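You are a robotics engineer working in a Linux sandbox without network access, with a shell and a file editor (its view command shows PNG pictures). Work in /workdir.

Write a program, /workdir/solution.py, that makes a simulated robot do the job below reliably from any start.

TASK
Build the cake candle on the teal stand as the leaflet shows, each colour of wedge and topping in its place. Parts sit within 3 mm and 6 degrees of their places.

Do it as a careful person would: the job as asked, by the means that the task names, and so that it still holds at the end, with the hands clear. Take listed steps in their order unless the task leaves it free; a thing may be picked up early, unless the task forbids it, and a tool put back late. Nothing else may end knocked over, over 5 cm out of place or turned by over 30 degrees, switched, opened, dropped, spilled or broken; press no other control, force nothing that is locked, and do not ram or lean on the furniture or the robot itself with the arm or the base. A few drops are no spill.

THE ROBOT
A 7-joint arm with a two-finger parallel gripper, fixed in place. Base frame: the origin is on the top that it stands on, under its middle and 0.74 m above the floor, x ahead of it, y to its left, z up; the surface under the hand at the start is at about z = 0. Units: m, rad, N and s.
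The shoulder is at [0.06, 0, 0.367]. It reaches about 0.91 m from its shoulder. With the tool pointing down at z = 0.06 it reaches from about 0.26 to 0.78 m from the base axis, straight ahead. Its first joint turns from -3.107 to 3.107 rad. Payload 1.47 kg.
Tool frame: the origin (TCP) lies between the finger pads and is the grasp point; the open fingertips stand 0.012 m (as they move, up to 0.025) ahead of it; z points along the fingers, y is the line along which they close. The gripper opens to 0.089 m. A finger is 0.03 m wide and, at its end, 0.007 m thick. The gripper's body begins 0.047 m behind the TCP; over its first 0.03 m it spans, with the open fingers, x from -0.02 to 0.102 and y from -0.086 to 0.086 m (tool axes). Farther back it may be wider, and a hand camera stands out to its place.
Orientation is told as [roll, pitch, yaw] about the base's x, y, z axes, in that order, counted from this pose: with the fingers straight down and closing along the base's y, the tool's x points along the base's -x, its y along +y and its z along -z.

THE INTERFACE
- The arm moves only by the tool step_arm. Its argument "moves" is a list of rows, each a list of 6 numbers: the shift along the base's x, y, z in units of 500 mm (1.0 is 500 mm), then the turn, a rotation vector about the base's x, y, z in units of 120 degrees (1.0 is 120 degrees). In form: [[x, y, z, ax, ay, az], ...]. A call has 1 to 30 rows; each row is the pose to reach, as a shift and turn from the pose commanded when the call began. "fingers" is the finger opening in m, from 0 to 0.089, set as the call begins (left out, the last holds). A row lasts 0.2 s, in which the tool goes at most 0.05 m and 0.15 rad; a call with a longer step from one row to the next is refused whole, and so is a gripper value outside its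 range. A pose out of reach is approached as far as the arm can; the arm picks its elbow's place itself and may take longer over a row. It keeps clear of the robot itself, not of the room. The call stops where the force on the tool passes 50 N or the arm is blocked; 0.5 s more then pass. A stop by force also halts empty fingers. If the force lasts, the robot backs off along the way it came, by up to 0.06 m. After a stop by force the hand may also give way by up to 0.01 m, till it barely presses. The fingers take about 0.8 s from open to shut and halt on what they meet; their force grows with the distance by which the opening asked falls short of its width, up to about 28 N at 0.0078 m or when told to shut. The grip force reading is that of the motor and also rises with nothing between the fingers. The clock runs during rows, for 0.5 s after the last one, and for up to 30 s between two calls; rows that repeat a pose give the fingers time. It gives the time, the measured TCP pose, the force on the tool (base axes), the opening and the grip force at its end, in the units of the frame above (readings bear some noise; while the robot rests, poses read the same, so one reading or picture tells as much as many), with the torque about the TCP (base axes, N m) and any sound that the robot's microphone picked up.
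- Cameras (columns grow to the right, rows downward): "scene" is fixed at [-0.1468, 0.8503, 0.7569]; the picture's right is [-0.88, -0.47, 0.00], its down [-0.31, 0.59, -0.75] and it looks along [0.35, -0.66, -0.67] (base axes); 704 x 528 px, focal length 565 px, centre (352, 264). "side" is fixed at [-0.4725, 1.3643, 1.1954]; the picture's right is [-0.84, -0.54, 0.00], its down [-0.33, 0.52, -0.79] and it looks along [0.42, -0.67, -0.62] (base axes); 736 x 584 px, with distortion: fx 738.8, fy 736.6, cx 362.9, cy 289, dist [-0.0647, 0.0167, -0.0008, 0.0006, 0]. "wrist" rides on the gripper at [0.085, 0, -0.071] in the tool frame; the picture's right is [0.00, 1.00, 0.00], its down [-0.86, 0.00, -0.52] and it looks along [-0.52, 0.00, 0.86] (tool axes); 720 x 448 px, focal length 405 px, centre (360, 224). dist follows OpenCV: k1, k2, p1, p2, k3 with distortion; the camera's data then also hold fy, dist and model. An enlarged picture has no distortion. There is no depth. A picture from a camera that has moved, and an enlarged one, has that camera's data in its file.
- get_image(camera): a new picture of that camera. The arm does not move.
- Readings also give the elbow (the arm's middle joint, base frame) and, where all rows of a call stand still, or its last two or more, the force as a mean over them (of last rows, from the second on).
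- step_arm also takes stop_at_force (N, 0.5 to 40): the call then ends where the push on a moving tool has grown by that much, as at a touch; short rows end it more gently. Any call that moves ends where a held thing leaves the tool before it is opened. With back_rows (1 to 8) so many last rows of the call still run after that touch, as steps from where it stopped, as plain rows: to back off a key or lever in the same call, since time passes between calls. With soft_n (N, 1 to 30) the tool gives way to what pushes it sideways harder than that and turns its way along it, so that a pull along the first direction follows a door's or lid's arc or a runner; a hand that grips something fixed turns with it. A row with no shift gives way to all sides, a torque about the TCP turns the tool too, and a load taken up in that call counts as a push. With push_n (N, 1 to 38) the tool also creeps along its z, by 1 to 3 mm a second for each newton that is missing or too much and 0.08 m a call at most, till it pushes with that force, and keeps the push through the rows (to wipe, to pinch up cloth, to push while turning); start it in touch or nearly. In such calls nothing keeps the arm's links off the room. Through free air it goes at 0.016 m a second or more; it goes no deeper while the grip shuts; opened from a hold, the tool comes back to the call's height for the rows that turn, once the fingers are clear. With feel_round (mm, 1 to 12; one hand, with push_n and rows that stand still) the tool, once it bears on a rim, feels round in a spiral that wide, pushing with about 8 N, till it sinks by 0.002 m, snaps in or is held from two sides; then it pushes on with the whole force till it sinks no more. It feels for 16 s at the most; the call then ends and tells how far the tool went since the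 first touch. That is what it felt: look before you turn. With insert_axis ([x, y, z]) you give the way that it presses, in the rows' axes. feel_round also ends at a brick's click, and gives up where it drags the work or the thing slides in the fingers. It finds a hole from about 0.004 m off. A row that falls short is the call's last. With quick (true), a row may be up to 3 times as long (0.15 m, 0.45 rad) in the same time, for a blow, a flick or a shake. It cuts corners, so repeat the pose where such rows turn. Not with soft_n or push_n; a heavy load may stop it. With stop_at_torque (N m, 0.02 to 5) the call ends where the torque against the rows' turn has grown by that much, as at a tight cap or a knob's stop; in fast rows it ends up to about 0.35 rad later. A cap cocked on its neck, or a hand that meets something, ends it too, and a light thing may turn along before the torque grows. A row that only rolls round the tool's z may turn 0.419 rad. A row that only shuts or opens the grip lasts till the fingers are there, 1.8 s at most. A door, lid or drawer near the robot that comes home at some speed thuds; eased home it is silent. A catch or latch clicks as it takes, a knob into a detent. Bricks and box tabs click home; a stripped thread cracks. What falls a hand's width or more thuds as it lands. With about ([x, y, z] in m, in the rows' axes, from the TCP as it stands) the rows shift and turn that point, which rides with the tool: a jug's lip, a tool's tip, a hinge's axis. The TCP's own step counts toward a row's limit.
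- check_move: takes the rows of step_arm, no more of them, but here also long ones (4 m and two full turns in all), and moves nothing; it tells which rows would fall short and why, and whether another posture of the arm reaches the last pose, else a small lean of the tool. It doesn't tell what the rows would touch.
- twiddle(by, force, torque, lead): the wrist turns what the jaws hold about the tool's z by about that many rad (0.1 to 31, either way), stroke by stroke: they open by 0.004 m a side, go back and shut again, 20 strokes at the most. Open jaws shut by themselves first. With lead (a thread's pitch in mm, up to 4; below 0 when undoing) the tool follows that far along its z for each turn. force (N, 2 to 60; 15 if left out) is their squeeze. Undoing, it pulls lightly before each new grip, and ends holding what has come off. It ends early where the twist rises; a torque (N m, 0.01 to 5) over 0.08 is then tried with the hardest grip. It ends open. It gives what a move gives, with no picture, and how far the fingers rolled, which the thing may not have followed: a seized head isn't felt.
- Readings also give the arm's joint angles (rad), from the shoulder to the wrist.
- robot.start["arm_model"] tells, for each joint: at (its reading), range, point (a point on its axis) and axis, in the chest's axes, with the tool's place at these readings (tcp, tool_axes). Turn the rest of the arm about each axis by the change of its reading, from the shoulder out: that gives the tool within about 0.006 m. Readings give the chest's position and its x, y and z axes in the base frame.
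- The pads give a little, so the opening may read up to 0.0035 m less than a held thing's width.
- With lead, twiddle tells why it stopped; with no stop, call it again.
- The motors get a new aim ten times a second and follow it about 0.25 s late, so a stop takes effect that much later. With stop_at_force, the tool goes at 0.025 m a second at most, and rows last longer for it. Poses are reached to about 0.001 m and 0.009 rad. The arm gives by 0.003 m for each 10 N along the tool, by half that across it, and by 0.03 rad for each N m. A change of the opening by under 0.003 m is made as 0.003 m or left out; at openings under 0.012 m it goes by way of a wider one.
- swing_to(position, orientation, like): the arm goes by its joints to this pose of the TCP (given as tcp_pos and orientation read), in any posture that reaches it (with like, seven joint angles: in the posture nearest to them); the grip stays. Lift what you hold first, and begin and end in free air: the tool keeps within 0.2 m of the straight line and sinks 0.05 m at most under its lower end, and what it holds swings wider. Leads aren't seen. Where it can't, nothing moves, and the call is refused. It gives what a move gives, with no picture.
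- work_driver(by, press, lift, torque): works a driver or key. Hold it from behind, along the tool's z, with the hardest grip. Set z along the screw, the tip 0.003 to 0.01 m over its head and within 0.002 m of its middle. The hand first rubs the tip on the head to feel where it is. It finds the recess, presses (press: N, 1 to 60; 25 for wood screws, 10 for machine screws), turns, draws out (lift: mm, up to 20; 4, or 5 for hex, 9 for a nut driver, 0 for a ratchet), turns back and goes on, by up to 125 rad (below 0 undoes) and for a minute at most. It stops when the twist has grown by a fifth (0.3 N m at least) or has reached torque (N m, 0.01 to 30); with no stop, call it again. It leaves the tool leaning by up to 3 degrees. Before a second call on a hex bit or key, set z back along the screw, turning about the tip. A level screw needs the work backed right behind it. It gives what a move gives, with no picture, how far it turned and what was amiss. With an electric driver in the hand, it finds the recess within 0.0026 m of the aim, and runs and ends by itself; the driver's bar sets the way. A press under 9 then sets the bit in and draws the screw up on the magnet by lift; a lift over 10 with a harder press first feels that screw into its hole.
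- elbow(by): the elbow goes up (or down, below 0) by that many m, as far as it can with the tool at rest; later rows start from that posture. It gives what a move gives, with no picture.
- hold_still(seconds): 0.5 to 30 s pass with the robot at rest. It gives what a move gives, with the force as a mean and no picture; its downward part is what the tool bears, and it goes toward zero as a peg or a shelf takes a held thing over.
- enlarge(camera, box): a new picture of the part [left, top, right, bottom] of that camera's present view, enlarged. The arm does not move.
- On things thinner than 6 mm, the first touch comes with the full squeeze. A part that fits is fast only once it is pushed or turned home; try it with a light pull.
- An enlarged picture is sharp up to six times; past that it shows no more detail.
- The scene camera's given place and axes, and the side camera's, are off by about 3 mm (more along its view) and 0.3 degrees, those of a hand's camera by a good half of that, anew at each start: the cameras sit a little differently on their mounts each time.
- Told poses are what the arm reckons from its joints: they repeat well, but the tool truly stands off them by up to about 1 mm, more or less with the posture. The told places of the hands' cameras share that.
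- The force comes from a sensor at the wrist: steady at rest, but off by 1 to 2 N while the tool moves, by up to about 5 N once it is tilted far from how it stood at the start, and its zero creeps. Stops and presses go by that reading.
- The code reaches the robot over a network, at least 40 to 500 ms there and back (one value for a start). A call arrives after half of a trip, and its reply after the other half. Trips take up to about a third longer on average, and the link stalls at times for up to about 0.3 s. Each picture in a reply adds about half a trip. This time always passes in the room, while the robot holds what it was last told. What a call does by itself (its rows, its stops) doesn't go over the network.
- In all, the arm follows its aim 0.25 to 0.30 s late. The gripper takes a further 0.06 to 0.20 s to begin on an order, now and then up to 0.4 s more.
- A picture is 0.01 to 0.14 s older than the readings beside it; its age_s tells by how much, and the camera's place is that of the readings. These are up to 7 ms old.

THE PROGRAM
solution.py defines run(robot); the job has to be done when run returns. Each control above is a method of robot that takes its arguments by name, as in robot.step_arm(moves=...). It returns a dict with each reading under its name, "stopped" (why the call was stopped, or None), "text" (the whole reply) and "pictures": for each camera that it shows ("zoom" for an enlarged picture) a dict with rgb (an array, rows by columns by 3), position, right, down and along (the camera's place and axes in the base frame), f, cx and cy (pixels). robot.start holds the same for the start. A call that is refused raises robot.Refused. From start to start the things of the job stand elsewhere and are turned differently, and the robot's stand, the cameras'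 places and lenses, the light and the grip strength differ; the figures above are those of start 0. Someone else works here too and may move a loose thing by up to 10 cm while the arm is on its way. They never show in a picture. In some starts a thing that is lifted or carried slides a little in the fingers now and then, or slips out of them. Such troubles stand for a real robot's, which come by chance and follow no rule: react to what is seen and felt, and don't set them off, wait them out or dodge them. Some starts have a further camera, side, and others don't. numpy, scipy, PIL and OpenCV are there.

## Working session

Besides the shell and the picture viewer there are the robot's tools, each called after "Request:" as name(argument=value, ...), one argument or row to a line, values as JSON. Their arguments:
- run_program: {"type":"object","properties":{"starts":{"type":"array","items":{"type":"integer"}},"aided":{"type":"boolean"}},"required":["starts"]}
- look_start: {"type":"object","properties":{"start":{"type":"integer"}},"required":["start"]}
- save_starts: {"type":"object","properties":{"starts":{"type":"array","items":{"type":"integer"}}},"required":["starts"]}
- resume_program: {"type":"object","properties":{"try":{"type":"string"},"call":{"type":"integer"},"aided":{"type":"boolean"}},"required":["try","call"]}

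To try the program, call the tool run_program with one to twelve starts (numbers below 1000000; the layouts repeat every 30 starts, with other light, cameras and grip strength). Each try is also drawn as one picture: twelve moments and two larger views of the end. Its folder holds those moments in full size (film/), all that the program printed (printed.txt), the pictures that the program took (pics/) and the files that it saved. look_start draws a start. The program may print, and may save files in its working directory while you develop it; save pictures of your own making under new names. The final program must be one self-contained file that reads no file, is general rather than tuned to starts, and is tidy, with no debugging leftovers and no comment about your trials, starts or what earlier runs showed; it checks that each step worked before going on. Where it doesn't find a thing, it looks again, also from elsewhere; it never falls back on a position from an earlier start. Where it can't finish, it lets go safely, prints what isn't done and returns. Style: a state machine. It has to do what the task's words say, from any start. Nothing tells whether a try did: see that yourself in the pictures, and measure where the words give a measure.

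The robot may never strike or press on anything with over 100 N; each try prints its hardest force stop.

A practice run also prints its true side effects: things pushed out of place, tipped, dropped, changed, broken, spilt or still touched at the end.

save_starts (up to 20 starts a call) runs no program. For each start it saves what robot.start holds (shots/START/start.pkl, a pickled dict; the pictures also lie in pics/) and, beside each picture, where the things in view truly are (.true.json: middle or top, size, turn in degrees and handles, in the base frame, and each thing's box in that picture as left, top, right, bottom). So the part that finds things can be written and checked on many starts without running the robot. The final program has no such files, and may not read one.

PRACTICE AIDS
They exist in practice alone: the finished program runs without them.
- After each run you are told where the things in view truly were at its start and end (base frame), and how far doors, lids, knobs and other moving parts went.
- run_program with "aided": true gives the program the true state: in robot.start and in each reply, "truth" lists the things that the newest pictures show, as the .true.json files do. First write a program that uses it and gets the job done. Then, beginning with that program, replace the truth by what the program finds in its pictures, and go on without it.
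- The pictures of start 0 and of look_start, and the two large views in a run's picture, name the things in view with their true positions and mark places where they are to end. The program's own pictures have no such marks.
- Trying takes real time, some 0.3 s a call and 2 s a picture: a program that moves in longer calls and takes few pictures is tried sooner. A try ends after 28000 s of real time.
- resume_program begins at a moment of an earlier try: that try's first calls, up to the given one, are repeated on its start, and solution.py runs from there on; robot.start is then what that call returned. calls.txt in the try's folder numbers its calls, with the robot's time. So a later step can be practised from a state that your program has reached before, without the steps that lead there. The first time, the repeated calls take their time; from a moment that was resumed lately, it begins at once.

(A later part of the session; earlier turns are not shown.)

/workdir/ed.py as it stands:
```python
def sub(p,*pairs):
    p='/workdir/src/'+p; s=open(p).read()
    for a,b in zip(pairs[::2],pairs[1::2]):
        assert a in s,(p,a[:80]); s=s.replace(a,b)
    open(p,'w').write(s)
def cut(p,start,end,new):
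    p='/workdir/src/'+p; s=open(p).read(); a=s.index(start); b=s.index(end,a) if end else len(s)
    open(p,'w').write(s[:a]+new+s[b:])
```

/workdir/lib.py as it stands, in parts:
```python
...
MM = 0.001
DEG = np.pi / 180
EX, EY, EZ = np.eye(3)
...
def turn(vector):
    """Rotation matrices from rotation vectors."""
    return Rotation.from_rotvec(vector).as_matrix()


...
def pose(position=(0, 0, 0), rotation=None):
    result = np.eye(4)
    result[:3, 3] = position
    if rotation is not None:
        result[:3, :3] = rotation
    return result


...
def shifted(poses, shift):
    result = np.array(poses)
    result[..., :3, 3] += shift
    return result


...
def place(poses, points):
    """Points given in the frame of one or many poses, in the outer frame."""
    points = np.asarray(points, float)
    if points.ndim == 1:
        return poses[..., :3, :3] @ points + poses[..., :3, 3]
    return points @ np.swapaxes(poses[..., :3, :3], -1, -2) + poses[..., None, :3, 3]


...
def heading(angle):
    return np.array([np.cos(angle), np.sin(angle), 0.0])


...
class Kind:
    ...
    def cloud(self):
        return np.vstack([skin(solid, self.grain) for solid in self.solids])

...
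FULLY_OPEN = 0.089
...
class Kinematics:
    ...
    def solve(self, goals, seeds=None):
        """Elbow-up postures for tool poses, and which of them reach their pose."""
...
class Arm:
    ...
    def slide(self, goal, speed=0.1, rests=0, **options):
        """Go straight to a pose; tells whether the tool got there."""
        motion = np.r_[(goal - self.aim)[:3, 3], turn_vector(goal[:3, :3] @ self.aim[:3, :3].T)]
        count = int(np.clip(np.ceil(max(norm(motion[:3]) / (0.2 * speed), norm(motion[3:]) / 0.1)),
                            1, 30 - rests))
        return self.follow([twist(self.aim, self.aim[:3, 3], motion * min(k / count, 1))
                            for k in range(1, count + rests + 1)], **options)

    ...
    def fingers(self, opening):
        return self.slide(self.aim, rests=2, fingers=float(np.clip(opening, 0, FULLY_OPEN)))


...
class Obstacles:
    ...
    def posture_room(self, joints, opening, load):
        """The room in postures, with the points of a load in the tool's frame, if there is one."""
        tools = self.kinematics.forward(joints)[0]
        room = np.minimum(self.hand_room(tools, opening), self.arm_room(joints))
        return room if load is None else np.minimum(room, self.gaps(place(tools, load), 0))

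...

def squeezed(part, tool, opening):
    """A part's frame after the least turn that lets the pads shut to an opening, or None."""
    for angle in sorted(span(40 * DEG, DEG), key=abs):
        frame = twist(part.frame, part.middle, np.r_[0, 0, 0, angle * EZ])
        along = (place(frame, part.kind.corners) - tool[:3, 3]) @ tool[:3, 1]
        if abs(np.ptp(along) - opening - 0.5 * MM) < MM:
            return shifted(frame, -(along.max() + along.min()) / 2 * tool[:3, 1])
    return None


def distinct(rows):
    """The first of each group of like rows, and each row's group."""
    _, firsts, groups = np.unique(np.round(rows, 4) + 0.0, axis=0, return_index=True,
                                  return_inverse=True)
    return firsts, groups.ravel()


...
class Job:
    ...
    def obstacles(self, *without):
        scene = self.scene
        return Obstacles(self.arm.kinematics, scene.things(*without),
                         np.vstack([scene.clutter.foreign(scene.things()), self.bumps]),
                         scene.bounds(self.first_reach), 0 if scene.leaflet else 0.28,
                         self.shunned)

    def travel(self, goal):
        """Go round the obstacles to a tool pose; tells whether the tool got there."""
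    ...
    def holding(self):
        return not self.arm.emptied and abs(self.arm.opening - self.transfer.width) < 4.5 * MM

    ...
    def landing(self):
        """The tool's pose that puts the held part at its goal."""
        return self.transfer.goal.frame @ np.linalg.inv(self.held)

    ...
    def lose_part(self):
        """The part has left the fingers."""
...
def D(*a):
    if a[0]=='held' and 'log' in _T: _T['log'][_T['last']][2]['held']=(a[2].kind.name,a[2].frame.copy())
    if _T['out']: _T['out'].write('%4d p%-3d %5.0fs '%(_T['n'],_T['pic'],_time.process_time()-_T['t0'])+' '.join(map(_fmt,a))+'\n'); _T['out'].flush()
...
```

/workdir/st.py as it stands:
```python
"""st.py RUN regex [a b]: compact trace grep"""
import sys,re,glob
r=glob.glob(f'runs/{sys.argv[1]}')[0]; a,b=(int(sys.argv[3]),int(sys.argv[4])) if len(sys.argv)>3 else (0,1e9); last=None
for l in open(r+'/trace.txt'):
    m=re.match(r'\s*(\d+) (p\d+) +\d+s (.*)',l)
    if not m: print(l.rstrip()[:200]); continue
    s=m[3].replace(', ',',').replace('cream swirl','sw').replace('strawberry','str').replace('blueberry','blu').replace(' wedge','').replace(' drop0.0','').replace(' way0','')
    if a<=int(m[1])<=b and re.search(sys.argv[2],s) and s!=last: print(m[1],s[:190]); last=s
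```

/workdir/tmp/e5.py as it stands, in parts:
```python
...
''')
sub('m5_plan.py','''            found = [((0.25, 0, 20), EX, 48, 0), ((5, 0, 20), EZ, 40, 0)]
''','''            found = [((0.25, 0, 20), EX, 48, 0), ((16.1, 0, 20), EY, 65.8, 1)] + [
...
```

```bash
cd /workdir && cat src/m6_scene.py src/dev_wrap.py
```

```text
# ---------------------------------------------------------------- what is where

HOVERS = {"wedge": 60 * MM, "candle": 60 * MM, "topping": 45 * MM, "flower": 45 * MM}
# Shifts and turns from its slot: within which a part counts as being there, as being in
# its place, and as sitting so well that it isn't worth setting down again.
NEAR_SLOT = (8 * MM, 30 * DEG)
TOLERANCE = (2.8 * MM, 5.5 * DEG)
WELL_PLACED = {"wedge": (1.3 * MM, 2.5 * DEG), "candle": (1.1 * MM, 2.5 * DEG),
               "topping": (2.3 * MM, 5.5 * DEG), "flower": (1.8 * MM, 3.5 * DEG)}
VIEW_TO_VIEW = freedom((1.2 * MM * EX, 1.2 * MM * EY, 0.5 * MM * EZ))
NUDGED = freedom((0.7 * MM * EX, 0.7 * MM * EY), (0.015 * EZ,))
NEARBY = [np.zeros(6)] + [np.r_[2.2 * MM * heading(a), 0, 0, 0] for a in circle(6)]
PLAY = 0.6 * MM
CUP_TILT = 68 * DEG     # a topping so tilted lies with its belly in a hole and its peg beside it


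@dataclass(eq=False)
class Part(Thing):
    """A part of the kit, with the views that show it where it is now."""
    views: list = field(default_factory=list)
    tries: int = 0
    looks: int = 0
    fallen: bool = False    # whether it has dropped since it was last taken
    lead: float = 0.0       # how much better it fits the views than if it lay otherwise

    def remember(self, view):
        """Keep the nearest views, one from each direction."""
        kept = []
        for other in best_views([view] + self.views, self.middle, 9):
            if all(self.parallax(other, each) > 15 * DEG for each in kept):
                kept.append(other)
        self.views = kept[:4]

    def parallax(self, first, second):
        return np.arccos(min(unit(first.eye - self.middle) @ unit(second.eye - self.middle), 1))

    def close_views(self):
        return [view for view in self.views if norm(view.eye - self.middle) < 0.26]

    def side_on(self, view):
        ray = unit(view.eye - self.middle)
        return ray[2] < np.cos(35 * DEG) and abs(ray @ self.frame[:3, 2]) < 0.6

    @property
    def sure(self):
        """Whether it has been seen well enough to tell how it lies."""
        if self.upright and self.level < 3 * MM and not self.fallen and not self.kind.waist:
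            return True
        views = self.close_views()
        return (any(self.parallax(*pair) > 35 * DEG for pair in itertools.combinations(views, 2))
                and self.lead > 0.08 and (self.upright or any(map(self.side_on, views))))


@dataclass(eq=False)
class Slot:
    """A place in the cake: on the stand, or on the part in the slot that carries it."""
    step: int
    kind: Kind
    frame: np.ndarray
    carrier: "Slot" = None
    part: Part = None
    done: bool = False
    tries: int = 0
    fills: int = 0


def leaflet_slots():
    """The cake as the leaflet shows it, with the stand's -y towards the reader."""
    slots = []
    sectors = 2 * [("pink", "strawberry"), ("brown", "cream swirl"), ("yellow", "blueberry")]
    for k, (colour, topping) in enumerate(sectors):
        frame = flat_pose(0, 0, STAND_FLOOR, (60 * k - 90) * DEG) @ pose(WEDGE_RADIUS * EX)
        wedge = Slot(2 + k // 3, KINDS[colour + " wedge"], frame)
        slots += [wedge, Slot(5, KINDS[topping], pose(WEDGE_HOLE - PEG_LENGTH * EZ), wedge)]
    candle = Slot(4, KINDS["candle"], pose(STAND_FLOOR * EZ))
    return slots + [candle, Slot(6, KINDS["flower"], pose(CANDLE_SEAT * EZ), candle)]


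class Scene:
    """What the robot believes to be where."""

    def __init__(self):
        self.robot = Thing(ROBOT, np.eye(4))
        self.stand = self.leaflet = self.rack = None
        self.parts = []
        self.missing = []       # parts that have gone from where they were last seen
        self.mistakes = []      # things that weren't there at a second look
        self.slots = leaflet_slots()
        self.clutter = Clutter()
        cells = square(0.88, 0.04) + BASE_AXIS + 10 * MM * EZ
        self.cells = cells[(norm(cells - BASE_AXIS) < 0.9) & (cells[:, 0] > -0.15)]
        self.sightings = np.zeros(len(self.cells))

    def fixtures(self):
        return [t for t in (self.robot, self.leaflet, self.stand, self.rack) if t]

    def things(self, *without):
        return [t for t in self.fixtures() + self.parts if t not in without]

    def around(self, view, *things):
        return in_line(self.things(*things), things[0].middle, [view])

    def seated(self, family=None):
        return [s.part for s in self.slots if s.part and family in (None, s.kind.family)]

    def loose(self, kind=None):
        return [p for p in self.parts if p not in self.seated() and kind in (None, p.kind)]

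    def lacking(self, kind):
        return kind.count - sum(part.kind is kind for part in self.parts)

    def on_cake(self, thing):
        return thing.middle[2] > 20 * MM and self.stand.covers(thing.middle, 0)

    def bounds(self, visited):
        """The sides within which there is no wall: round the table as far as it has been seen
        and where the hand has been, open towards the reader."""
        sides = footprint(np.vstack([self.clutter.bare, ROBOT.corners, visited]))
        if not self.leaflet:
            return sides
        back, foot = self.leaflet.frame[:2, 1], self.leaflet.frame[:2, 3]
        return np.vstack([sides[sides[:, :2] @ back > -0.8],
                          np.r_[back, -back @ foot - WALL_BEHIND_LEAFLET]])

    # -- the slots

    def base(self, slot):
        return slot.carrier.part if slot.carrier else self.stand

    def due(self, slot):
        """The frame in which the leaflet shows a slot's part."""
        return (self.due(slot.carrier) if slot.carrier else self.stand.frame) @ slot.frame

    def misfit(self, slot, part):
        """How far a part is shifted and turned from a slot."""
        due = part.kind.twin(self.due(slot), part.frame)
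        return np.array([norm(part.middle - place(due, part.kind.middle)),
                         angle_between(due, part.frame)])

    def settle(self):
        """Work out which part is in which slot, and whether it sits well enough there."""
        for slot in self.slots:
            slot.part = next((part for part in self.parts if part.kind is slot.kind
                              and self.base(slot) and all(self.misfit(slot, part) < NEAR_SLOT)), None)
            if slot.part:
                slot.part.frame = slot.kind.twin(slot.part.frame, self.due(slot))
            limits = TOLERANCE if slot.done or slot.fills > 2 else WELL_PLACED[slot.kind.family]
            was = slot.done  #D
            slot.done = bool(slot.part) and all(self.misfit(slot, slot.part) < limits)
            if slot.part and not (was and slot.done): D("misfit", slot.done, self.misfit(slot, slot.part) / (MM, DEG), slot.part)  #D

    def unseat(self, part):
        for slot in self.slots:
            if slot.part is part:
                slot.part, slot.done = None, False

    # -- taking in pictures

    def map_table(self, view):
        self.clutter.find_table(view, self.things())
        self.sightings += coverage(view.tool[None], self.cells, self.fixtures())[0]

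    def carve(self, views):
        tall = [t for t in (self.robot, self.leaflet) if t]
        for view in views:
            self.clutter.carve(view, self.things(*tall), tall)

    def find_fixtures(self, views):
        if not self.stand:
            self.stand = next(iter(find(STAND, views, [self.robot])), None)
        if self.stand:
            self.leaflet = find_leaflet(views, self.stand) or self.leaflet

    def discover(self, views, held=None):
        """Look in views for the things whose places aren't known."""
        self.rack = self.rack or find_rack(views, self.things())
        for kind in (kind for kind in KINDS.values() if self.lacking(kind)):
            lost = [part for part in self.missing if part.kind is kind]
            bases = [thing for thing in self.things(held) if lost and thing.deck]
            found = [thing for thing in find(kind, views, self.things(), bases)
                     if self.clutter.over_table(thing.middle, -0.04) and not self.is_decoy(thing)]
            for thing in found[:self.lacking(kind)]:
                part = Part(kind, thing.frame, best_views(views, thing.middle))
                if lost:
                    self.missing.remove(lost[0])
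                    part.tries, part.fallen = lost[0].tries, lost.pop(0).fallen
                self.parts.append(part)
                D("found", part)  #D

    def is_decoy(self, thing):
        """Whether something at a thing's place has more than once been mistaken for its like."""
        return sum(other.kind is thing.kind and norm(other.middle - thing.middle) < 0.06
                   for other in self.mistakes) > 1

    def presence(self, thing, view):
        """True or False where a view tells whether a thing is still in its place, else None."""
        ray = view.eye - thing.middle
        if (view.depth(thing.middle) > 0.6 or unit(ray)[2] < np.sin(GRAZING)
                or not view.frames(view.project(thing.middle), -60)):
            return None
        doubt = 1.5 * MM + 0.008 * ray @ ray / ray[2]
        sights, scores = match(thing.kind, thing.frame, [view], self.around(view, thing),
                               square(doubt, doubt / 3))
        best = np.argmax(sights * scores)
        if sights[best, 0] > 0.3 and scores[best, 0] > 0.55:
            return True
        return False if sights.min() > 0.6 and scores.max() < 0.3 else None

    def observe(self, view, held=None):
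        """Keep up with loose parts that have been moved, and with the clutter."""
        for part in (part for part in self.loose() if part is not held):
            there = self.presence(part, view)
            if there:
                part.remember(view)
            elif there is None:
                self.follow(part, view)
            else:
                D("gone", part)  #D
                self.relocate(part, view)
        self.map_table(view)
        self.discover([view], held)
        self.carve([view])

    def follow(self, part, view):
        """Move a part that is out of sight to where a stray one like it shows close by."""
        if self.lacking(part.kind) or view.depth(part.middle) > 0.4:
            return
        for thing in find(part.kind, [view], self.things())[:1]:
            if norm(thing.middle - part.middle) < 0.11:
                D("moved", part, thing)  #D
                part.frame, part.views, part.looks = thing.frame, [view], 0

    def forget(self, part):
        """Give up a part's place."""
        self.unseat(part)
        self.parts.remove(part)
        self.missing.append(Part(part.kind, part.frame, tries=part.tries, fallen=part.fallen))
        self.mistakes.append(part)

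    def relocate(self, part, view):
        """Fit a part anew with a view; tells whether it is still there."""
        if self.on_cake(part):
            self.fit_cake(view, part)
        others = self.things(part)
        part.remember(view)
        earlier = part.close_views() if len(part.close_views()) > 1 else part.views
        fits = []
        for views in ([view, *(v for v in earlier if v is not view)], [view]):
            thing, score, lead = locate(part.kind, part.middle, views, others, 9 * MM,
                                        base_under(others, part.middle), part.frame,
                                        part.fallen or part.kind.tumbled(part.frame))
            here = agreement(*match(part.kind, thing.frame, [view], others))[0]
            D("relocate", len(views), round(score, 2), round(here, 2), round(lead, 2), thing)  #D
            if score > 0.42 and here > 0.25:
                fits.append((here + 0.25 * (len(views) > 1), thing.frame, views, lead))
            if len(views) == 1 or here > 0.7:
                break
        if not fits:
            self.forget(part)
            return False
        _, frame, part.views, part.lead = max(fits, key=lambda fit: fit[0])
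        part.frame = part.kind.twin(frame, part.frame)
        return True

    def move_stand(self, frame):
        """Move the stand and all that is on it."""
        motion = frame @ np.linalg.inv(self.stand.frame)
        for thing in [self.stand] + self.seated():
            thing.frame = motion @ thing.frame

    def fit_cake(self, view, without=None):
        """Fit the stand with its wedges as they show from where the hand is now; tells
        whether they are still there, or None where the view shows too little of them."""
        self.move_stand(shifted(self.stand.frame, -self.stand.frame[2, 3] * EZ))
        body = [self.stand] + [part for part in self.seated("wedge") if part is not without]
        copies = [Thing(thing.kind, thing.frame) for thing in body]
        quality = refine_best(copies, [view], self.around(view, *body), VIEW_TO_VIEW, NEARBY)
        D("cake", round(quality, 2), (copies[0].middle - self.stand.middle) / MM, copies[0])  #D
        if quality > 0.35 and self.presence(copies[0], view) is not False:
            self.move_stand(copies[0].frame)
            return True
        return False if any(self.presence(thing, view) is False for thing in body) else None

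    def fit_base(self, base, view):
        """Fit a thing that a part is to be set down on; tells whether it is still there."""
        if base is self.rack:
            motions = np.hstack([VIEW_TO_VIEW, freedom(turns=(0.01 * EZ,))])
            base.frame = shifted(base.frame, -base.frame[2, 3] * EZ)
            quality = refine_best([base], [view], self.around(view, base), motions, NEARBY)
            D("rack", round(quality, 2), base)  #D
            return quality > 0.25
        if base is self.robot:
            return True
        there = self.fit_cake(view)
        if not there:
            return there is None
        if base is not self.stand:
            refine([base], [view], self.around(view, base), NUDGED)
        return self.presence(base, view) is not False

    def review(self, view):
        """Fit the stand and then each part in the cake; tells whether the stand is there."""
        there = self.fit_cake(view)
        if not there:
            return there is None
        refine([self.stand], [view], self.around(view, self.stand), NUDGED[:, :2])
        for part in self.seated():
            there = self.presence(part, view)
            if there:
                refine([part], [view], self.around(view, part), NUDGED)
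                part.remember(view)
            elif there is False:
                D("stirred", part)  #D
                part.views, part.looks = [], 0
                self.relocate(part, view)
        return True

    def refind_stand(self, view):
        """Find the stand and its turn near its last place; tells whether it is there."""
        if self.seated("wedge") and self.fit_cake(view):
            return self.review(view)
        frame, score = best_match(STAND, [self.stand.frame], [view], self.seated(),
                                  square(0.12, 3 * MM), slack=2.5 * MM)
        D("refind", round(score, 2), (frame - self.stand.frame)[:3, 3] / MM)  #D
        if score < 0.4:
            return False
        self.move_stand(frame)
        if self.seated("wedge"):
            frames = [self.stand.frame @ flat_pose(0, 0, 0, a) for a in span(80 * DEG, DEG)]
            scores = np.array([sum(agreement(*match(
                wedge.kind, frame @ np.linalg.inv(self.stand.frame) @ wedge.frame, [view]))[0]
                for wedge in self.seated("wedge")) for frame in frames])
            self.move_stand(frames[int(np.median(np.flatnonzero(scores > scores.max() - 0.05)))])
            return self.review(view)
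        there = bool(self.fit_cake(view))
        facing = yaw_of(self.leaflet.frame)
        yaw = facing + wrap(rib_bearing(self.stand, [view]) - facing, 60 * DEG)
        self.stand.frame = flat_pose(*self.stand.frame[:3, 3], yaw)
        return there

    # -- where a part can go

    def slot_goals(self, slot):
        """Goals in a slot, as near to the leaflet's place as the play of a peg or wick allows."""
        base = self.base(slot)
        offset = (np.linalg.inv(base.frame) @ self.due(slot) - slot.frame)[:3, 3] * (1, 1, 0)
        seat = shifted(slot.frame, unit(offset) * min(norm(offset), PLAY))
        drops = (0, 2 * MM, 4 * MM) if slot.kind.waist else (0,)
        return [Goal(base, seat @ flat_pose(0, 0, 0, spin), HOVERS[slot.kind.family],
                     drop / (1.2 * MM), drop)
                for spin in circle(slot.kind.turns or 24) for drop in drops]

    def free_spots(self, part, count=6):
        """Spots of bare table with much room round them, within easy reach, and their costs."""
        cells = self.clutter.bare[self.clutter.over_table(self.clutter.bare, 0.08)]
        others = self.things(part)
        filled = np.vstack([place(t.frame, t.kind.cloud[::4]) for t in others]
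                           + [self.clutter.foreign(self.things())])
        room = KDTree(filled[:, :2]).query(cells[:, :2])[0]
        behind = (cells - self.leaflet.frame[:3, 3]) @ self.leaflet.frame[:3, 1]
        merit = (np.minimum(room, 0.12) - 0.05 * norm(cells - self.stand.middle)
                 - 0.5 * np.maximum(np.abs(norm(cells - BASE_AXIS) - 0.47) - 0.1, 0))
        merit[(room < part.kind.radius + 15 * MM) | (behind > 0)] = -np.inf
        spots = []
        while len(spots) < count and np.isfinite(merit).any():
            spots.append((cells[merit.argmax()], 30 * (0.12 - merit.max())))
            merit[norm(cells - spots[-1][0]) < 0.07] = -np.inf
        return spots

    def table_goals(self, part, rotation, cost=0.0):
        """Goals on free table for a part that is turned so, with any yaw."""
        return [Goal(self.robot, part.kind.resting(spot, turn(yaw * EZ) @ rotation),
                     HOVERS[part.kind.family], cost + crowded)
                for spot, crowded in self.free_spots(part) for yaw in circle(12)]

    def rack_goals(self, part, rotation, cost, drops):
        """Goals in the rack's free holes for a topping that is turned so, with any yaw."""
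        free = [hole for hole, mouth in zip(RACK_HOLES, self.rack.sockets) if all(
            norm(other.middle - mouth) > other.kind.radius + 20 * MM
            for other in self.parts if other is not part)]
        return [Goal(self.rack, part.kind.nested(hole, turn(yaw * EZ) @ rotation),
                     HOVERS["topping"], cost + drop / (1.2 * MM), drop)
                for hole in free for yaw in circle(12) for drop in drops]

    def righting_goals(self, part):
        """Goals short of the cake at which a part is nearer to standing than it is now."""
        kind, rotation, goals = part.kind, part.frame[:3, :3], []
        worst = kind.fall(rotation) - 20 * DEG
        for laid in kind.laid(rotation)[bool(kind.waist):]:
            if kind.fall(laid) < worst:
                goals += self.table_goals(part, laid, 1 + (kind.fall(laid) / (36 * DEG)) ** 2)
        if self.rack and kind.waist and worst > 0:
            goals += self.rack_goals(part, tipped(rotation, 0), 0, (0, 2 * MM, 4 * MM))
            if worst > CUP_TILT:
                goals += self.rack_goals(part, tipped(rotation, CUP_TILT), 5, (0,))
        return goals


# ================= dev only
import pickle as _pk, time as _time, traceback as _tb
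_TRUE={'pink wax cake wedge':'pink wedge','brown wax cake wedge':'brown wedge','yellow wax cake wedge':'yellow wedge','wax strawberry':'strawberry','wax blueberry':'blueberry','wax cream swirl':'cream swirl','cream centre candle':'candle','purple wax flower':'flower','topping rack':'rack','leaflet':'leaflet'}
_T={'truth':[],'out':None,'n':0,'pic':0,'t0':_time.process_time()}
def _name(t): return 'stand' if 'stand' in t['name'] else _TRUE.get(t['name'])
def _fmt(x):
    if isinstance(x,Thing):
        c=place(x.frame,(x.kind.corners.min(0)+x.kind.corners.max(0))/2)
        s='<%s %s t%.0f y%.0f'%(x.kind.name,np.round(c*1000).astype(int).tolist(),tilt_of(x.frame)/DEG,(yaw_of(x.frame) if x.upright else bearing(x.frame[:3,2]))/DEG)
        T=[t for t in _T['truth'] if _name(t)==x.kind.name]
        if T:
            t=min(T,key=lambda t:norm(t['centre']-c)); s+=' ERR %s t%.0f'%(np.round((c-t['centre'])*1000,1).tolist(),t['tilt'])
            if x.kind.turns or x.kind.family in('stand','leaflet'): s+=' dy%.1f'%(wrap(yaw_of(x.frame)-t['yaw']*DEG,2*np.pi/(x.kind.turns or 1))/DEG)
        return s+'>'
    if isinstance(x,Transfer):
        G=x.goal.frame@x.grasp
        return '<cost%.1f w%.0f op%.0f way%.0f place%.0f goal %s t%.0f drop%.1f>'%(x.cost,x.width*1e3,x.opening*1e3,np.arccos(x.way[2]/norm(x.way))/DEG,180-tilt_of(G)/DEG,np.round(x.goal.frame[:3,3]*1e3).astype(int).tolist(),tilt_of(x.goal.frame)/DEG,x.goal.drop*1e3)
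    if isinstance(x,np.ndarray): return str(np.round(x,2 if x.dtype!=bool else 0).tolist()) if x.dtype!=bool else str(x.tolist())
    if isinstance(x,(float,np.floating)): return '%.2f'%x
    return str(x)
def D(*a):
    if a[0]=='held' and 'log' in _T: _T['log'][_T['last']][2]['held']=(a[2].kind.name,a[2].frame.copy())
    if _T['out']: _T['out'].write('%4d p%-3d %5.0fs '%(_T['n'],_T['pic'],_time.process_time()-_T['t0'])+' '.join(map(_fmt,a))+'\n'); _T['out'].flush()
class _Rec:
    def __init__(s,r):
        s._r=r; s.Refused=r.Refused; s.start={k:v for k,v in r.start.items() if k!='truth'}; s.log=[('start',{},s._slim(r.start))]
    def _slim(s,r):
        r=dict(r)
        if r.get('pictures'): r['pictures']={k:{a:(cv2.imencode('.png',b)[1] if a=='rgb' else b) for a,b in p.items()} for k,p in r['pictures'].items()}
        return r
    def __getattr__(s,name):
        def call(**kw):
            _T['n']+=1
            try: r=getattr(s._r,name)(**kw)
            except s.Refused as e: s.log.append((name,kw,str(e))); D('REFUSED',name,e); raise
            s.log.append((name,kw,s._slim(r)))
            if r.get('pictures'): _T['pic']+=1; _T['truth']=r.get('truth') or []; _T['last']=len(s.log)-1; _T['log']=s.log
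            if r.get('stopped') and not(kw.get('stop_at_force')): D('STOPPED',name,r['stopped'])
            return {k:v for k,v in r.items() if k!='truth'}
        return call
_run=run
def run(robot):
    _T['out']=open('trace.txt','w'); rec=_Rec(robot)
    try: _run(rec)
    except Exception: D(_tb.format_exc()); print(_tb.format_exc()[-600:])
    finally:
        try:
            for cam in ('scene','wrist'): rec.get_image(camera=cam)
        except Exception: pass
        _pk.dump(rec.log,open('log.pkl','wb'))
```

```bash
cd /workdir && cat src/m7_job.py
```

```text
# ---------------------------------------------------------------- the state machine

class State(enum.Enum):
    SURVEY = enum.auto()     # find the stand, the leaflet and the parts
    ALIGN = enum.auto()      # measure the rack, and where the stand is and how it is turned
    CHOOSE = enum.auto()     # pick the next part and plan its transfer
    INSPECT = enum.auto()    # look at it from another side to tell how it lies
    SEARCH = enum.auto()     # look for a part that is missing
    APPROACH = enum.auto()   # go over the part and look at it again
    GRIP = enum.auto()       # take it and lift it
    CARRY = enum.auto()      # bring it over its goal, measure both
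    DIVERT = enum.auto()     # find another goal for a part that can't be set down at its own
    SET_DOWN = enum.auto()   # lower it till it touches
    RELEASE = enum.auto()    # let go and rise
    CHECK = enum.auto()      # see where it has ended
    REVIEW = enum.auto()     # look over the finished cake
    RETIRE = enum.auto()     # take the hand away and report
    DONE = enum.auto()


TRIES_PER_SLOT = 14
MOST_LOOKS = 4
MOST_SEARCHES = 36
VIEWS_PER_SWEEP = 7
MOST_ALIGNMENTS = 8
LOOKING_HEIGHT = 0.38
TOUCH = 4.0
EASY_TRANSFER = 11.0
# How far above its goal a part may touch and still go home when it is let go, and the
# shifts that are tried in turn where it touches higher.
SEATING = {"wedge": 1.8 * MM, "candle": 2.5 * MM, "topping": 5.5 * MM, "flower": 4.5 * MM}
RETRIES = [np.zeros(3)] + [(1.3 + 0.2 * k) * MM * heading(2.4 * k) for k in range(6)]


class Job:
    """Each state is the method of its name, which returns the next state."""

    def __init__(self, robot):
        self.robot = robot
        self.arm = Arm(robot)
        self.scene = Scene()
        self.mount = np.eye(4)
        self.shunned = []       # tool poses that the arm failed to reach
        self.bumps = np.zeros((0, 3))       # where the hand has met something unseen
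        self.first_reach = np.vstack([place(self.arm.tool, places.reshape(-1, 3))
                                      for places, _ in hand_balls([FULLY_OPEN])])
        self.searches = self.sweeps = self.alignments = 0
        self.slot = None        # the slot that the present transfer fills, if it fills one
        self.part = None
        self.transfer = None
        self.held = None        # the part's frame in the tool's, while it is held
        self.origin = None      # the goal that puts it back where it was taken
        self.landings = self.diversions = 0
        self.aligned = self.reviewed = False

    def run(self):
        state = State.SURVEY
        while state is not State.DONE:
            D("--", state.name)  #D
            state = getattr(self, state.name.lower())()

    # -- moving and looking

    def obstacles(self, *without):
        scene = self.scene
        return Obstacles(self.arm.kinematics, scene.things(*without),
                         np.vstack([scene.clutter.foreign(scene.things()), self.bumps]),
                         scene.bounds(self.first_reach), 0 if scene.leaflet else 0.28,
                         self.shunned)

    def travel(self, goal):
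        """Go round the obstacles to a tool pose; tells whether the tool got there."""
        joints, good = self.arm.kinematics.solve(goal[None])
        carrying = self.held is not None
        load = place(self.held, self.part.kind.cloud[::6]) if carrying else None
        route = good[0] and self.obstacles(self.part if carrying else None).route(
            self.arm.joints, joints[0], self.arm.opening, load)
        if not route:
            D("no route", good)  #D
            return False
        stops = [*self.arm.kinematics.forward(np.array(route))[0][:-1], goal]
        for stop, posture in zip(stops, route):
            before, joints = self.arm.aim, self.arm.joints
            if not self.arm.swing(stop, posture):
                if self.arm.bumped:
                    ahead = shifted(self.arm.tool, 0.02 * unit((stop - before)[:3, 3]))
                    self.bumps = np.vstack([self.bumps, place(ahead, BODY_BALLS[0][0] * MM),
                                            ahead[:3, 3]])
                    self.arm.swing(before, joints)
                return False
        return True

    def look(self):
        picture = self.robot.get_image(camera="wrist")["pictures"]["wrist"]
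        return View(picture, self.mount, self.arm.tool, self.arm.opening)

    def look_from(self, tools, costs):
        """A view from the cheapest of the tool poses that the arm can get to, or None."""
        obstacles = self.obstacles()
        joints, good = self.arm.kinematics.solve(tools)
        room = np.minimum(obstacles.hand_room(tools, self.arm.opening), obstacles.arm_room(joints))
        usable = np.flatnonzero(good & (room > 12 * MM) & np.isfinite(costs))
        for k in usable[np.argsort((costs + effort(joints, self.arm.joints))[usable])][:8]:
            if self.travel(tools[k]):
                return self.look()
        return None

    def look_over(self, centre, directions, distance):
        """A view of as much as may be of the table that has been seen least round a centre."""
        scene = self.scene
        wanted = np.exp(-(norm(scene.cells - centre) / 0.55) ** 4) * 0.3 ** scene.sightings
        if scene.leaflet:
            ahead = place(np.linalg.inv(scene.leaflet.frame), scene.cells)[:, 1]
            wanted *= ahead < WALL_BEHIND_LEAFLET
        wanted *= ~screened(centre + 5 * EZ, scene.fixtures(), scene.cells) + 0.0
        targets = np.unique(np.round(scene.cells[np.argsort(-wanted)[:300]] / 0.12), axis=0) * 0.12
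        tools = camera_tools(targets, directions, distance, 8)
        tools = tools[norm((tools[:, :3, 3] - centre)[:, :2]) < 0.55]
        gains = coverage(tools, scene.cells, scene.fixtures()) @ wanted
        return self.look_from(tools, 6 - 6 * gains / max(gains.max(), 1e-9))

    def look_at(self, thing, distance, lean, avoid=()):
        """A view of a thing from about so far aslant, and not from the given places."""
        directions = [EZ] + [direction for slant in (15, 30, 42, 54)
                             for direction in leaning(slant * DEG, circle(12))]
        tools = camera_tools([thing.middle], directions, distance)
        rays = unit((tools @ CAMERA)[:, :3, 3] - thing.middle)
        costs = ((np.arccos(np.minimum(rays[:, 2], 1)) - lean) / (20 * DEG)) ** 2
        if not thing.upright:
            costs += 4 * (rays @ thing.frame[:3, 2]) ** 2
        for eye in avoid:
            costs += 3 * np.maximum(rays @ unit(eye - thing.middle), 0) ** 3
        shown = coverage(tools, place(thing.frame, thing.kind.corners[::3]),
                         self.scene.things(thing, *self.scene.seated()))
        return self.look_from(tools, costs + 6 * (1 - shown.mean(1)))

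    def holding(self):
        return not self.arm.emptied and abs(self.arm.opening - self.transfer.width) < 4.5 * MM

    def hover(self):
        """The tool's pose over the part that it is to take."""
        return shifted(self.part.frame @ self.transfer.grasp, self.transfer.way)

    def landing(self):
        """The tool's pose that puts the held part at its goal."""
        return self.transfer.goal.frame @ np.linalg.inv(self.held)

    def room(self, tool, way, opening):
        """How much room there is for the hand to come down a way to a pose and go back."""
        return self.obstacles(self.part).visit(
            tool[None], way[None], np.array([[self.transfer.width], [opening]]))[0][0]

    def plan(self, slot):
        """Plan the part's next transfer: to the slot if that is easy, else to where it stands
        straighter or has more room."""
        scene, part = self.scene, self.part
        planner = functools.partial(plan_transfer, self.obstacles(part), part,
                                    present=self.arm.joints)
        direct = staged = None
        if not part.kind.tumbled(part.frame):
            direct = planner(scene.slot_goals(slot))
        if not direct or direct.cost > EASY_TRANSFER:
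            staged = planner(scene.righting_goals(part))
        if not direct and not staged and part is not slot.part:
            staged = planner(scene.table_goals(part, part.kind.settled(part.frame[:3, :3])),
                             rough=True)
        self.slot, self.transfer = (None, staged) if staged else (slot, direct)
        D("plan", part, scene.slots.index(slot), direct, staged)  #D

    def lose_part(self):
        """The part has left the fingers."""
        print("The", self.part.kind.name, "slipped out of the fingers.")
        D("SLIP", self.part)  #D
        self.part.frame = shifted(self.arm.tool, -self.arm.tool[2, 3] * EZ) @ self.held
        self.part.fallen, self.held = True, None
        self.scene.forget(self.part)
        return State.SEARCH

    # -- the states

    def survey(self):
        scene, arm = self.scene, self.arm
        arm.slide(shifted(arm.aim, max(LOOKING_HEIGHT - arm.aim[2, 3], 0) * EZ))
        start, views, gauges = arm.aim[:3, 3] * (1, 1, 0), [self.look()], []
        scene.map_table(views[0])
        while len(views) < (7 if scene.leaflet else 16):
            view = self.look_over(scene.stand.middle if scene.stand else start,
                                  [EZ] + leaning(20 * DEG, circle(6)), 0.52)
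            if not view:
                break
            views.append(view)
            if not gauges:
                for opening in (0.048, 0.02):
                    arm.fingers(opening)
                    gauges.append(self.look())
                arm.fingers(FULLY_OPEN)
            self.mount = calibrate(views + gauges)
            scene.find_fixtures(views)
            scene.map_table(view)
            D("survey", view.eye, scene.stand, scene.leaflet)  #D
        if not scene.leaflet:
            print("The stand and the leaflet were not found.")
            return State.RETIRE
        scene.discover(views)
        scene.carve(views)
        return State.ALIGN

    def align(self):
        scene = self.scene
        self.alignments += 1
        view = scene.rack and self.look_at(scene.rack, 0.36, 0)
        if view:
            scene.rack = find_rack([view], scene.things(scene.rack)) or scene.rack
            scene.observe(view)
            D("rack", scene.rack)  #D
        eyes = []
        for distance in (0.3, 0.42, 0.5) if self.alignments <= MOST_ALIGNMENTS else ():
            view = self.look_at(scene.stand, distance, 25 * DEG * bool(scene.seated()), eyes)
            if view and scene.refind_stand(view):
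                scene.observe(view)
                self.aligned = True
                return State.CHOOSE
            eyes += [view.eye] if view else []
        print("The stand could not be measured.")
        return State.RETIRE

    def choose(self):
        scene = self.scene
        if not self.aligned:
            return State.ALIGN
        scene.settle()
        slots = [s for s in scene.slots if not s.done and (s.tries < TRIES_PER_SLOT or not s.part)]
        if not slots:
            return State.RETIRE if self.reviewed else State.REVIEW
        step = min(slot.step for slot in slots)
        slots = [s for s in slots if s.step == step and s.tries < TRIES_PER_SLOT]
        pairs = [(slot, part) for slot in slots
                 for part in ([slot.part] if slot.part else scene.loose(slot.kind))]
        if not pairs:
            return State.SEARCH if slots else State.RETIRE
        slot, self.part = min(pairs, key=lambda pair: (
            pair[1].tries // 3 - 2 * scene.on_cake(pair[1]), pair[1].upright))
        if not self.part.sure and self.part.looks < MOST_LOOKS:
            return State.INSPECT
        slot.tries += 1
        self.part.tries += 1
        self.plan(slot)
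        if self.transfer:
            return State.APPROACH
        slot.tries += 2
        self.part.tries += 3
        if self.part.looks < MOST_LOOKS or self.part.close_views():
            return State.INSPECT
        scene.forget(self.part)
        return State.SEARCH

    def inspect(self):
        part = self.part
        part.looks += 1
        self.arm.fingers(FULLY_OPEN)
        view = self.look_at(part, 0.18, (35 if part.upright else 50) * DEG,
                            [view.eye for view in part.close_views() or part.views[:1]])
        if view:
            self.scene.relocate(part, view)
            self.scene.observe(view)
        return State.CHOOSE

    def search(self):
        scene = self.scene
        self.searches += 1
        if self.searches > MOST_SEARCHES:
            return State.RETIRE
        self.arm.fingers(FULLY_OPEN)
        lost = next((part for part in scene.missing if part.looks < 3 and not scene.is_decoy(part)),
                    None)
        if lost:
            view = self.look_at(lost, 0.3, 20 * DEG * lost.looks, [v.eye for v in lost.views])
            lost.looks += 1
            lost.views += [view] if view else []
        else:
            if self.sweeps % VIEWS_PER_SWEEP == 0:
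                scene.sightings[:] = 0
            if self.sweeps == 2 * VIEWS_PER_SWEEP:
                scene.mistakes.clear()
            slant = (20, 40)[self.sweeps // VIEWS_PER_SWEEP % 2] * DEG
            self.sweeps += 1
            view = self.look_over(scene.stand.middle, [EZ] + leaning(slant, circle(6)), 0.4)
        if view:
            scene.observe(view)
        return State.CHOOSE

    def approach(self):
        scene, part, transfer = self.scene, self.part, self.transfer
        self.arm.fingers(transfer.opening)
        if not self.travel(self.hover()):
            self.shunned.append(part.frame @ transfer.grasp)
            return State.CHOOSE
        view = self.look()
        scene.relocate(part, view)
        scene.observe(view)
        if part not in scene.parts or not part.sure and part.looks < MOST_LOOKS:
            return State.CHOOSE
        near = (norm((self.hover() - self.arm.aim)[:3, 3]) < 10 * MM
                and angle_between(self.hover(), self.arm.aim) < 12 * DEG)
        room = self.room(part.frame @ transfer.grasp, transfer.way, transfer.opening)
        D("near", near, "room", room / MM)  #D
        return State.GRIP if near and room > -0.2 * MM else State.CHOOSE

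    def grip(self):
        arm, part, transfer = self.arm, self.part, self.transfer
        tool = part.frame @ transfer.grasp
        arm.slide(self.hover())
        part.views, part.looks = [], 0
        short = arm.lower(tool, transfer.way, TOUCH + 1)
        if short > 2 * MM:
            D("TOUCHED", short / MM)  #D
            self.shunned.append(tool)
            arm.slide(shifted(arm.aim, transfer.way))
            return State.CHOOSE
        arm.fingers(0)
        D("grip", arm.opening / MM, transfer.width / MM, (arm.tool - tool)[:3, 3] / MM)  #D
        if not self.holding() and transfer.goal.base is self.scene.robot:
            turned = squeezed(part, arm.tool, arm.opening)
            if turned is not None:
                part.frame, transfer.width = turned, arm.opening
                transfer.grasp = np.linalg.inv(turned) @ arm.tool
        if not self.holding():
            arm.fingers(max(transfer.opening, arm.opening + RELEASE_GAP))
            arm.slide(shifted(arm.aim, transfer.way))
            return State.CHOOSE
        self.scene.unseat(part)
        self.held = np.linalg.inv(arm.tool) @ part.frame
        self.held[1, 3] = np.linalg.inv(transfer.grasp)[1, 3]
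        self.origin = Goal(self.scene.robot, part.frame, transfer.goal.hover, 12)
        self.landings = self.diversions = self.searches = self.sweeps = 0
        self.reviewed = part.fallen = False
        arm.slide(shifted(arm.aim, transfer.way))
        return State.CARRY

    def carry(self):
        scene, part, goal = self.scene, self.part, self.transfer.goal
        arrived = self.holding() and self.travel(shifted(self.landing(), goal.hover * EZ))
        if not self.holding():
            return self.lose_part()
        if not arrived:
            self.shunned.append(self.landing())
            return State.DIVERT
        view = self.look()
        part.frame = view.tool @ self.held
        before = np.linalg.inv(view.tool) @ part.frame  #D
        quality = fit_held(part, view)
        D("held", round(quality, 2), part, (np.linalg.inv(view.tool) @ part.frame - before)[:3, 3] / MM, angle_between(view.tool @ before, part.frame) / DEG)  #D
        if quality > 0.3:
            self.held = np.linalg.inv(view.tool) @ part.frame
        scene.observe(view, part)
        if not scene.fit_base(goal.base, view):
            self.slot, self.aligned = None, False
            return State.DIVERT
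        room = self.room(self.landing(), goal.hover * EZ, self.transfer.width + RELEASE_GAP)
        D("room", room / MM)  #D
        return State.SET_DOWN if room > -1.5 * MM or self.diversions > 2 else State.DIVERT

    def divert(self):
        scene, part, transfer = self.scene, self.part, self.transfer
        self.diversions += 1
        self.landings = 0
        part.frame = self.arm.tool @ self.held
        goals = scene.table_goals(part, part.kind.settled(part.frame[:3, :3]), 6) + [self.origin]
        if self.slot and self.diversions < 2:
            goals += scene.slot_goals(self.slot)
        goal = self.diversions < 6 and best_goal(
            self.obstacles(part), np.linalg.inv(self.held), transfer.width, goals)
        D("divert", goal and goal.frame[:3, 3])  #D
        if not goal or goal.base is scene.robot:
            self.slot = None
        if goal:
            transfer.goal = goal
            return State.CARRY
        print("There is no way to a place for the", part.kind.name, "- it is put straight down.")
        transfer.goal = Goal(scene.robot, shifted(part.frame, -part.level * EZ), transfer.goal.hover)
        self.arm.lower(self.landing(), EZ, TOUCH, 2 * MM)
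        return State.RELEASE

    def set_down(self):
        arm, goal = self.arm, self.transfer.goal
        landing = shifted(self.landing(), RETRIES[self.landings])
        above = shifted(landing, goal.hover * EZ)
        arm.slide(above)
        short = np.inf
        if self.holding():
            short = arm.lower(landing, EZ, TOUCH, 0 if goal.drop else 1.5 * MM)
        D("short", short / MM, (arm.tool - landing)[:3, 3] / MM)  #D
        if not self.holding():
            return self.lose_part()
        self.landings += 1
        leeway = 15 * MM if goal.base is self.scene.robot else SEATING[self.part.kind.family]
        if short + goal.drop < leeway + (self.landings > 3) * 1.5 * MM:
            return State.RELEASE
        arm.slide(above, 0.05)
        if self.landings < (len(RETRIES) if goal.base is not self.scene.robot else 2):
            return State.CARRY
        self.shunned.append(landing)
        self.diversions += 1
        return State.DIVERT

    def release(self):
        arm, part, goal = self.arm, self.part, self.transfer.goal
        part.frame = goal.base.frame @ goal.seat
        self.held = None
        if self.slot:
            self.slot.fills += 1
        arm.fingers(self.transfer.width + RELEASE_GAP)
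        arm.slide(shifted(arm.aim, goal.hover * EZ), 0.06)
        return State.CHECK

    def check(self):
        scene, part = self.scene, self.part
        if self.slot:
            view = self.look_at(part, 0.21, (30 if part.kind.waist else 15) * DEG,
                                [scene.stand.middle + 0.11 * EZ])
        else:
            view = self.look()
        if not view:
            return State.CHOOSE
        if self.slot:
            self.aligned = scene.review(view)
        scene.relocate(part, view)
        scene.settle()
        scene.observe(view)
        return State.CHOOSE

    def review(self):
        eyes = []
        for _ in range(2):
            view = self.look_at(self.scene.stand, 0.26, 25 * DEG, eyes)
            if view:
                self.aligned &= self.scene.review(view)
                eyes.append(view.eye)
        self.reviewed = True
        return State.CHOOSE

    def retire(self):
        if self.scene.stand:
            self.look_at(self.scene.stand, 0.35, 0)
        for slot in self.scene.slots:
            if not slot.done:
                print(f"Not done: a {slot.kind.name} of step {slot.step} is not in its place.")
        if all(slot.done for slot in self.scene.slots):
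            print("The cake is built.")
        return State.DONE


def run(robot):
    Job(robot).run()
```

```bash
cd /workdir && python3 st.py 015_start168 'plan|grip|SLIP|TOUCH|STOP|no route|divert|found' | head -70 | cut -c1-230; cat ed.py; cat score.py | head -40
```

```text
24 found <pink [699,-300,24] t0 y-143 ERR [2.5,0.3,-0.5] t0 dy1.1>
24 found <pink [440,-332,24] t0 y-63 ERR [0.7,0.7,-0.5] t0 dy-1.5>
24 found <brown [257,49,24] t0 y115 ERR [-0.1,0.7,-0.5] t0 dy-1.0>
24 found <brown [356,-91,24] t0 y-75 ERR [1.6,-0.7,-0.5] t0 dy0.7>
24 found <yellow [324,-337,24] t0 y36 ERR [1.1,-0.4,-0.5] t0 dy-0.2>
24 found <yellow [870,-218,24] t0 y88 ERR [-0.1,1.6,-0.5] t0 dy0.1>
24 found <candle [331,150,45] t0 y-0 ERR [-1.0,1.1,0.0] t0>
24 found <str [619,-344,18] t0 y-0 ERR [2.6,-0.0,-0.5] t0>
24 found <str [658,-396,18] t0 y0 ERR [1.5,1.5,-0.5] t0>
24 found <blu [569,-174,10] t82 y37 ERR [-0.5,2.8,0.6] t82>
24 found <blu [569,-270,14] t0 y-0 ERR [2.5,0.4,0.7] t0>
24 found <sw [431,64,16] t0 y-0 ERR [1.1,0.4,-0.5] t0>
24 found <sw [529,-319,16] t0 y-0 ERR [2.5,1.3,-0.5] t0>
24 found <flower [377,-244,6] t0 y19 ERR [1.7,-0.6,-0.5] t0 dy1.6>
30 plan <pink [699,-300,24] t0 y-143 ERR [2.5,0.3,-0.5] t0 dy1.1> 0 <cost0.3 w48 op64 place0 goal [455,-208,30] t0> None
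38 grip 47.60 48.00 [-0.27,-0.13,-0.36]
49 plan <brown [257,49,24] t0 y115 ERR [-0.1,0.7,-0.5] t0 dy-1.0> 2 <cost3.8 w48 op64 place20 goal [501,-219,30] t0> None
56 grip 47.60 48.00 [0.32,-0.43,0.33]
66 plan <yellow [324,-337,24] t0 y36 ERR [1.1,-0.4,-0.5] t0 dy-0.2> 4 <cost0.8 w48 op64 place0 goal [533,-187,30] t0> None
73 grip 47.60 48.00 [0.21,-0.41,0.94]
84 plan <pink [440,-332,24] t0 y-63 ERR [0.7,0.7,-0.5] t0 dy-1.5> 6 <cost0.7 w48 op64 place0 goal [520,-142,30] t0> None
91 grip 47.60 48.00 [0.17,-0.21,0.34]
93 STOPPED swing_to the held thing left the tool; the commanded pose is now the measured one
93 SLIP <pink [439,-332,24] t0 y-61 ERR [0.3,0.7,-0.5] t0 dy-0.4>
96 found <pink [419,-315,24] t0 y-60 ERR [0.1,0.4,-0.5] t0 dy-0.3>
96 plan <pink [419,-315,24] t0 y-60 ERR [0.1,0.4,-0.5] t0 dy-0.3> 6 <cost0.6 w48 op64 place0 goal [520,-142,30] t0> None
103 grip 47.60 48.00 [-0.86,-0.23,0.24]
117 plan <pink [522,-142,54] t0 y45 ERR [0.4,0.6,0.1] t0 dy0.5> 6 <cost1.2 w48 op64 place0 goal [521,-143,31] t0> None
124 grip 47.60 48.00 [-0.51,-0.19,-0.2]
134 plan <brown [356,-91,24] t0 y-75 ERR [1.6,-0.7,-0.5] t0 dy0.7> 8 <cost1.0 w48 op64 place0 goal [474,-131,30] t0> None
141 grip 47.60 48.00 [0.69,0.04,0.64]
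151 plan <yellow [870,-218,24] t0 y88 ERR [-0.1,1.6,-0.5] t0 dy0.1> 10 None <cost8.9 w56 op72 place46 goal [408,-384,0] t0>
160 grip 48.00 55.77 [0.17,0.05,0.91]
162 plan <yellow [870,-220,24] t0 y88 ERR [-0.3,0.2,-0.5] t0 dy0.1> 10 None <cost7.9 w56 op72 place46 goal [408,-384,0] t0>
165 plan <yellow [877,-215,24] t0 y104 ERR [0.2,0.2,-0.5] t0 dy0.1> 10 None None
168 plan <yellow [878,-214,24] t0 y104 ERR [1.0,1.4,-0.5] t0 dy0.1> 10 None None
171 plan <yellow [878,-216,24] t0 y104 ERR [0.6,-0.8,-0.5] t0 dy0.4> 10 None None
174 plan <yellow [879,-213,24] t0 y104 ERR [1.6,1.8,-0.5] t0 dy0.2> 10 None None
def sub(p,*pairs):
    p='/workdir/src/'+p; s=open(p).read()
    for a,b in zip(pairs[::2],pairs[1::2]):
        assert a in s,(p,a[:80]); s=s.replace(a,b)
    open(p,'w').write(s)
def cut(p,start,end,new):
    p='/workdir/src/'+p; s=open(p).read(); a=s.index(start); b=s.index(end,a) if end else len(s)
    open(p,'w').write(s[:a]+new+s[b:])
"""score.py RUNPREFIX: end state of aided runs against the leaflet + trace summary"""
import sys,glob,pickle,re,collections,numpy as np
def wrap(a,p): return (a+p/2)%p-p/2
def score(T):
    st=[t for t in T if 'stand' in t['name']]
    if not st: return 'no stand in truth'
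    st=st[0]; c=np.array(st['centre'][:2]); bad=[]; worst=0; wa=0
    want=[]
    for k,(col,top,z) in enumerate(2*[('pink','strawberry',.079),('brown','swirl',.078),('yellow','blueberry',.074)]):
        a=np.radians(st['yaw']+60*k-90); h=np.array([np.cos(a),np.sin(a)])
        want+=[(col+' wax',np.r_[c+.0462*h,.054],np.degrees(a),360),(top,np.r_[c+.052*h,z],0,0)]
    want+=[('centre candle',np.r_[c,.075],0,0),('flower',np.r_[c,.105],st['yaw'],60)]
    for n,p,yaw,per in want:
        C=[t for t in T if n in t['name']]
        if not C: bad.append(n+' unseen'); continue
        t=min(C,key=lambda t:np.linalg.norm(t['centre']-p)); d=np.linalg.norm(t['centre']-p)*1e3
        a=max(abs(wrap(t['yaw']-yaw,per)) if per else 0,t['tilt'])
        if d>3 or a>6: bad.append('%s %.1fmm %.0fdeg'%(n,d,a))
        else: worst=max(worst,d); wa=max(wa,a)
    return ('OK' if not bad else 'BAD '+'; '.join(bad))+' (worst %.1fmm %.0fdeg)'%(worst,wa)
if __name__=='__main__':
  for pre in sys.argv[1:]:
    for r in sorted(glob.glob(f'runs/{pre}*')):
        try: L=pickle.load(open(r+'/log.pkl','rb'))
        except Exception as e: print(r,e); continue
        T=[]
        for e in L[-2:]:
            for t in (e[2].get('truth') or []) if isinstance(e[2],dict) else []:
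                if t not in T: T.append(t)
        tr=open(r+'/trace.txt').read(); c=collections.Counter(re.findall(r'-- (\w+)',tr))
        clock=[e[2]['clock'] for e in L if isinstance(e[2],dict) and 'clock' in e[2]][-1]
        print(r[5:],'L%d'%(int(r.split('start')[1])%30),score(T) if T else '-','|',' '.join(f'{k[:5].lower()}{c[k]}' for k in ('ALIGN','INSPECT','SEARCH','APPROACH','GRIP','CARRY','RELEASE') ),'stop%d ref%d'%(tr.count('STOPPED'),tr.count('REFUSED')),'TB'*('Traceback' in tr),'%ds'%clock,tr.split('\n')[-2].split()[2] if 'Traceback' not in tr else '')
```

```bash
cd /workdir && python3 - <<'E'
from ed import *
cut('m5_plan.py','def squeezed(','def distinct(','')
sub('m7_job.py','''        if not self.holding() and transfer.goal.base is self.scene.robot:
            turned = squeezed(part, arm.tool, arm.opening)
            if turned is not None:
                part.frame, transfer.width = turned, arm.opening
                transfer.grasp = np.linalg.inv(turned) @ arm.tool
''','''        if transfer.goal.base is self.scene.robot and arm.opening > 0.65 * transfer.width:
            transfer.width = min(arm.opening, transfer.width)
''')
E
cat > src/dev_drop.py <<'E'


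# ================= dev only: let a part fall from the hand to practise the recovery
_Job=Job
class Job(_Job):
    def __init__(s,robot):
        super().__init__(robot)
        s.rng=np.random.default_rng(int(abs(s.arm.tool[:3,3].sum())*1e6)+DROP_SEED); s.lifts={}
        s.drops=DROP_PLAN(s.rng)
    def carry(s):
        fam=s.part.kind.family
        if s.landings==0 and s.diversions==0 and s.slot:
            s.lifts[fam]=s.lifts.get(fam,0)+1
            if (fam,s.lifts[fam]) in s.drops and s.holding():
                a=s.arm.aim; b=shifted(s.landing(),s.transfer.goal.hover*EZ)
                for _ in range(40):
                    f=s.rng.uniform(0.15,DROP_FAR); t=s.rng.uniform(15,70)*DEG
                    g=pose(a[:3,3]*(1-f)+b[:3,3]*f+s.rng.uniform(0.0,0.04)*EZ,turn(t*heading(s.rng.uniform(0,6.3)))@a[:3,:3])
                    j,good=s.arm.kinematics.solve(g[None])
                    if good[0] and s.obstacles(s.part).posture_room(j,0.089,place(s.held,s.part.kind.cloud[::6]))[0]>12*MM and s.travel(g):
                        D('DROP',fam,f,t/DEG); s.arm.fingers(FULLY_OPEN); s.arm.slide(s.arm.aim,rests=4)
                        return s.lose_part()
                    if not s.holding(): return s.lose_part()
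        return super().carry()
DROP_SEED=0; DROP_FAR=0.9
def DROP_PLAN(r): return {('wedge',int(r.integers(1,4))),('wedge',int(r.integers(5,8))),('candle',1),('topping',int(r.integers(1,7))),('flower',1)}
E
cat > build.sh <<'E'
#!/bin/bash
# build.sh: lib.py + dev solution.py ; build.sh final: clean solution.py ; build.sh drop: dev + drop practice
cd /workdir; cat src/m[0-9]*.py src/dev_wrap.py > lib.py
if [ "$1" = final ]; then cat src/m[0-9]*.py | grep -v '#D$' > solution.py; elif [ "$1" = drop ]; then cat lib.py src/dev_drop.py > solution.py; else cp lib.py solution.py; fi
python3 -m py_compile solution.py
E
./build.sh
```

```text
(no output)
```

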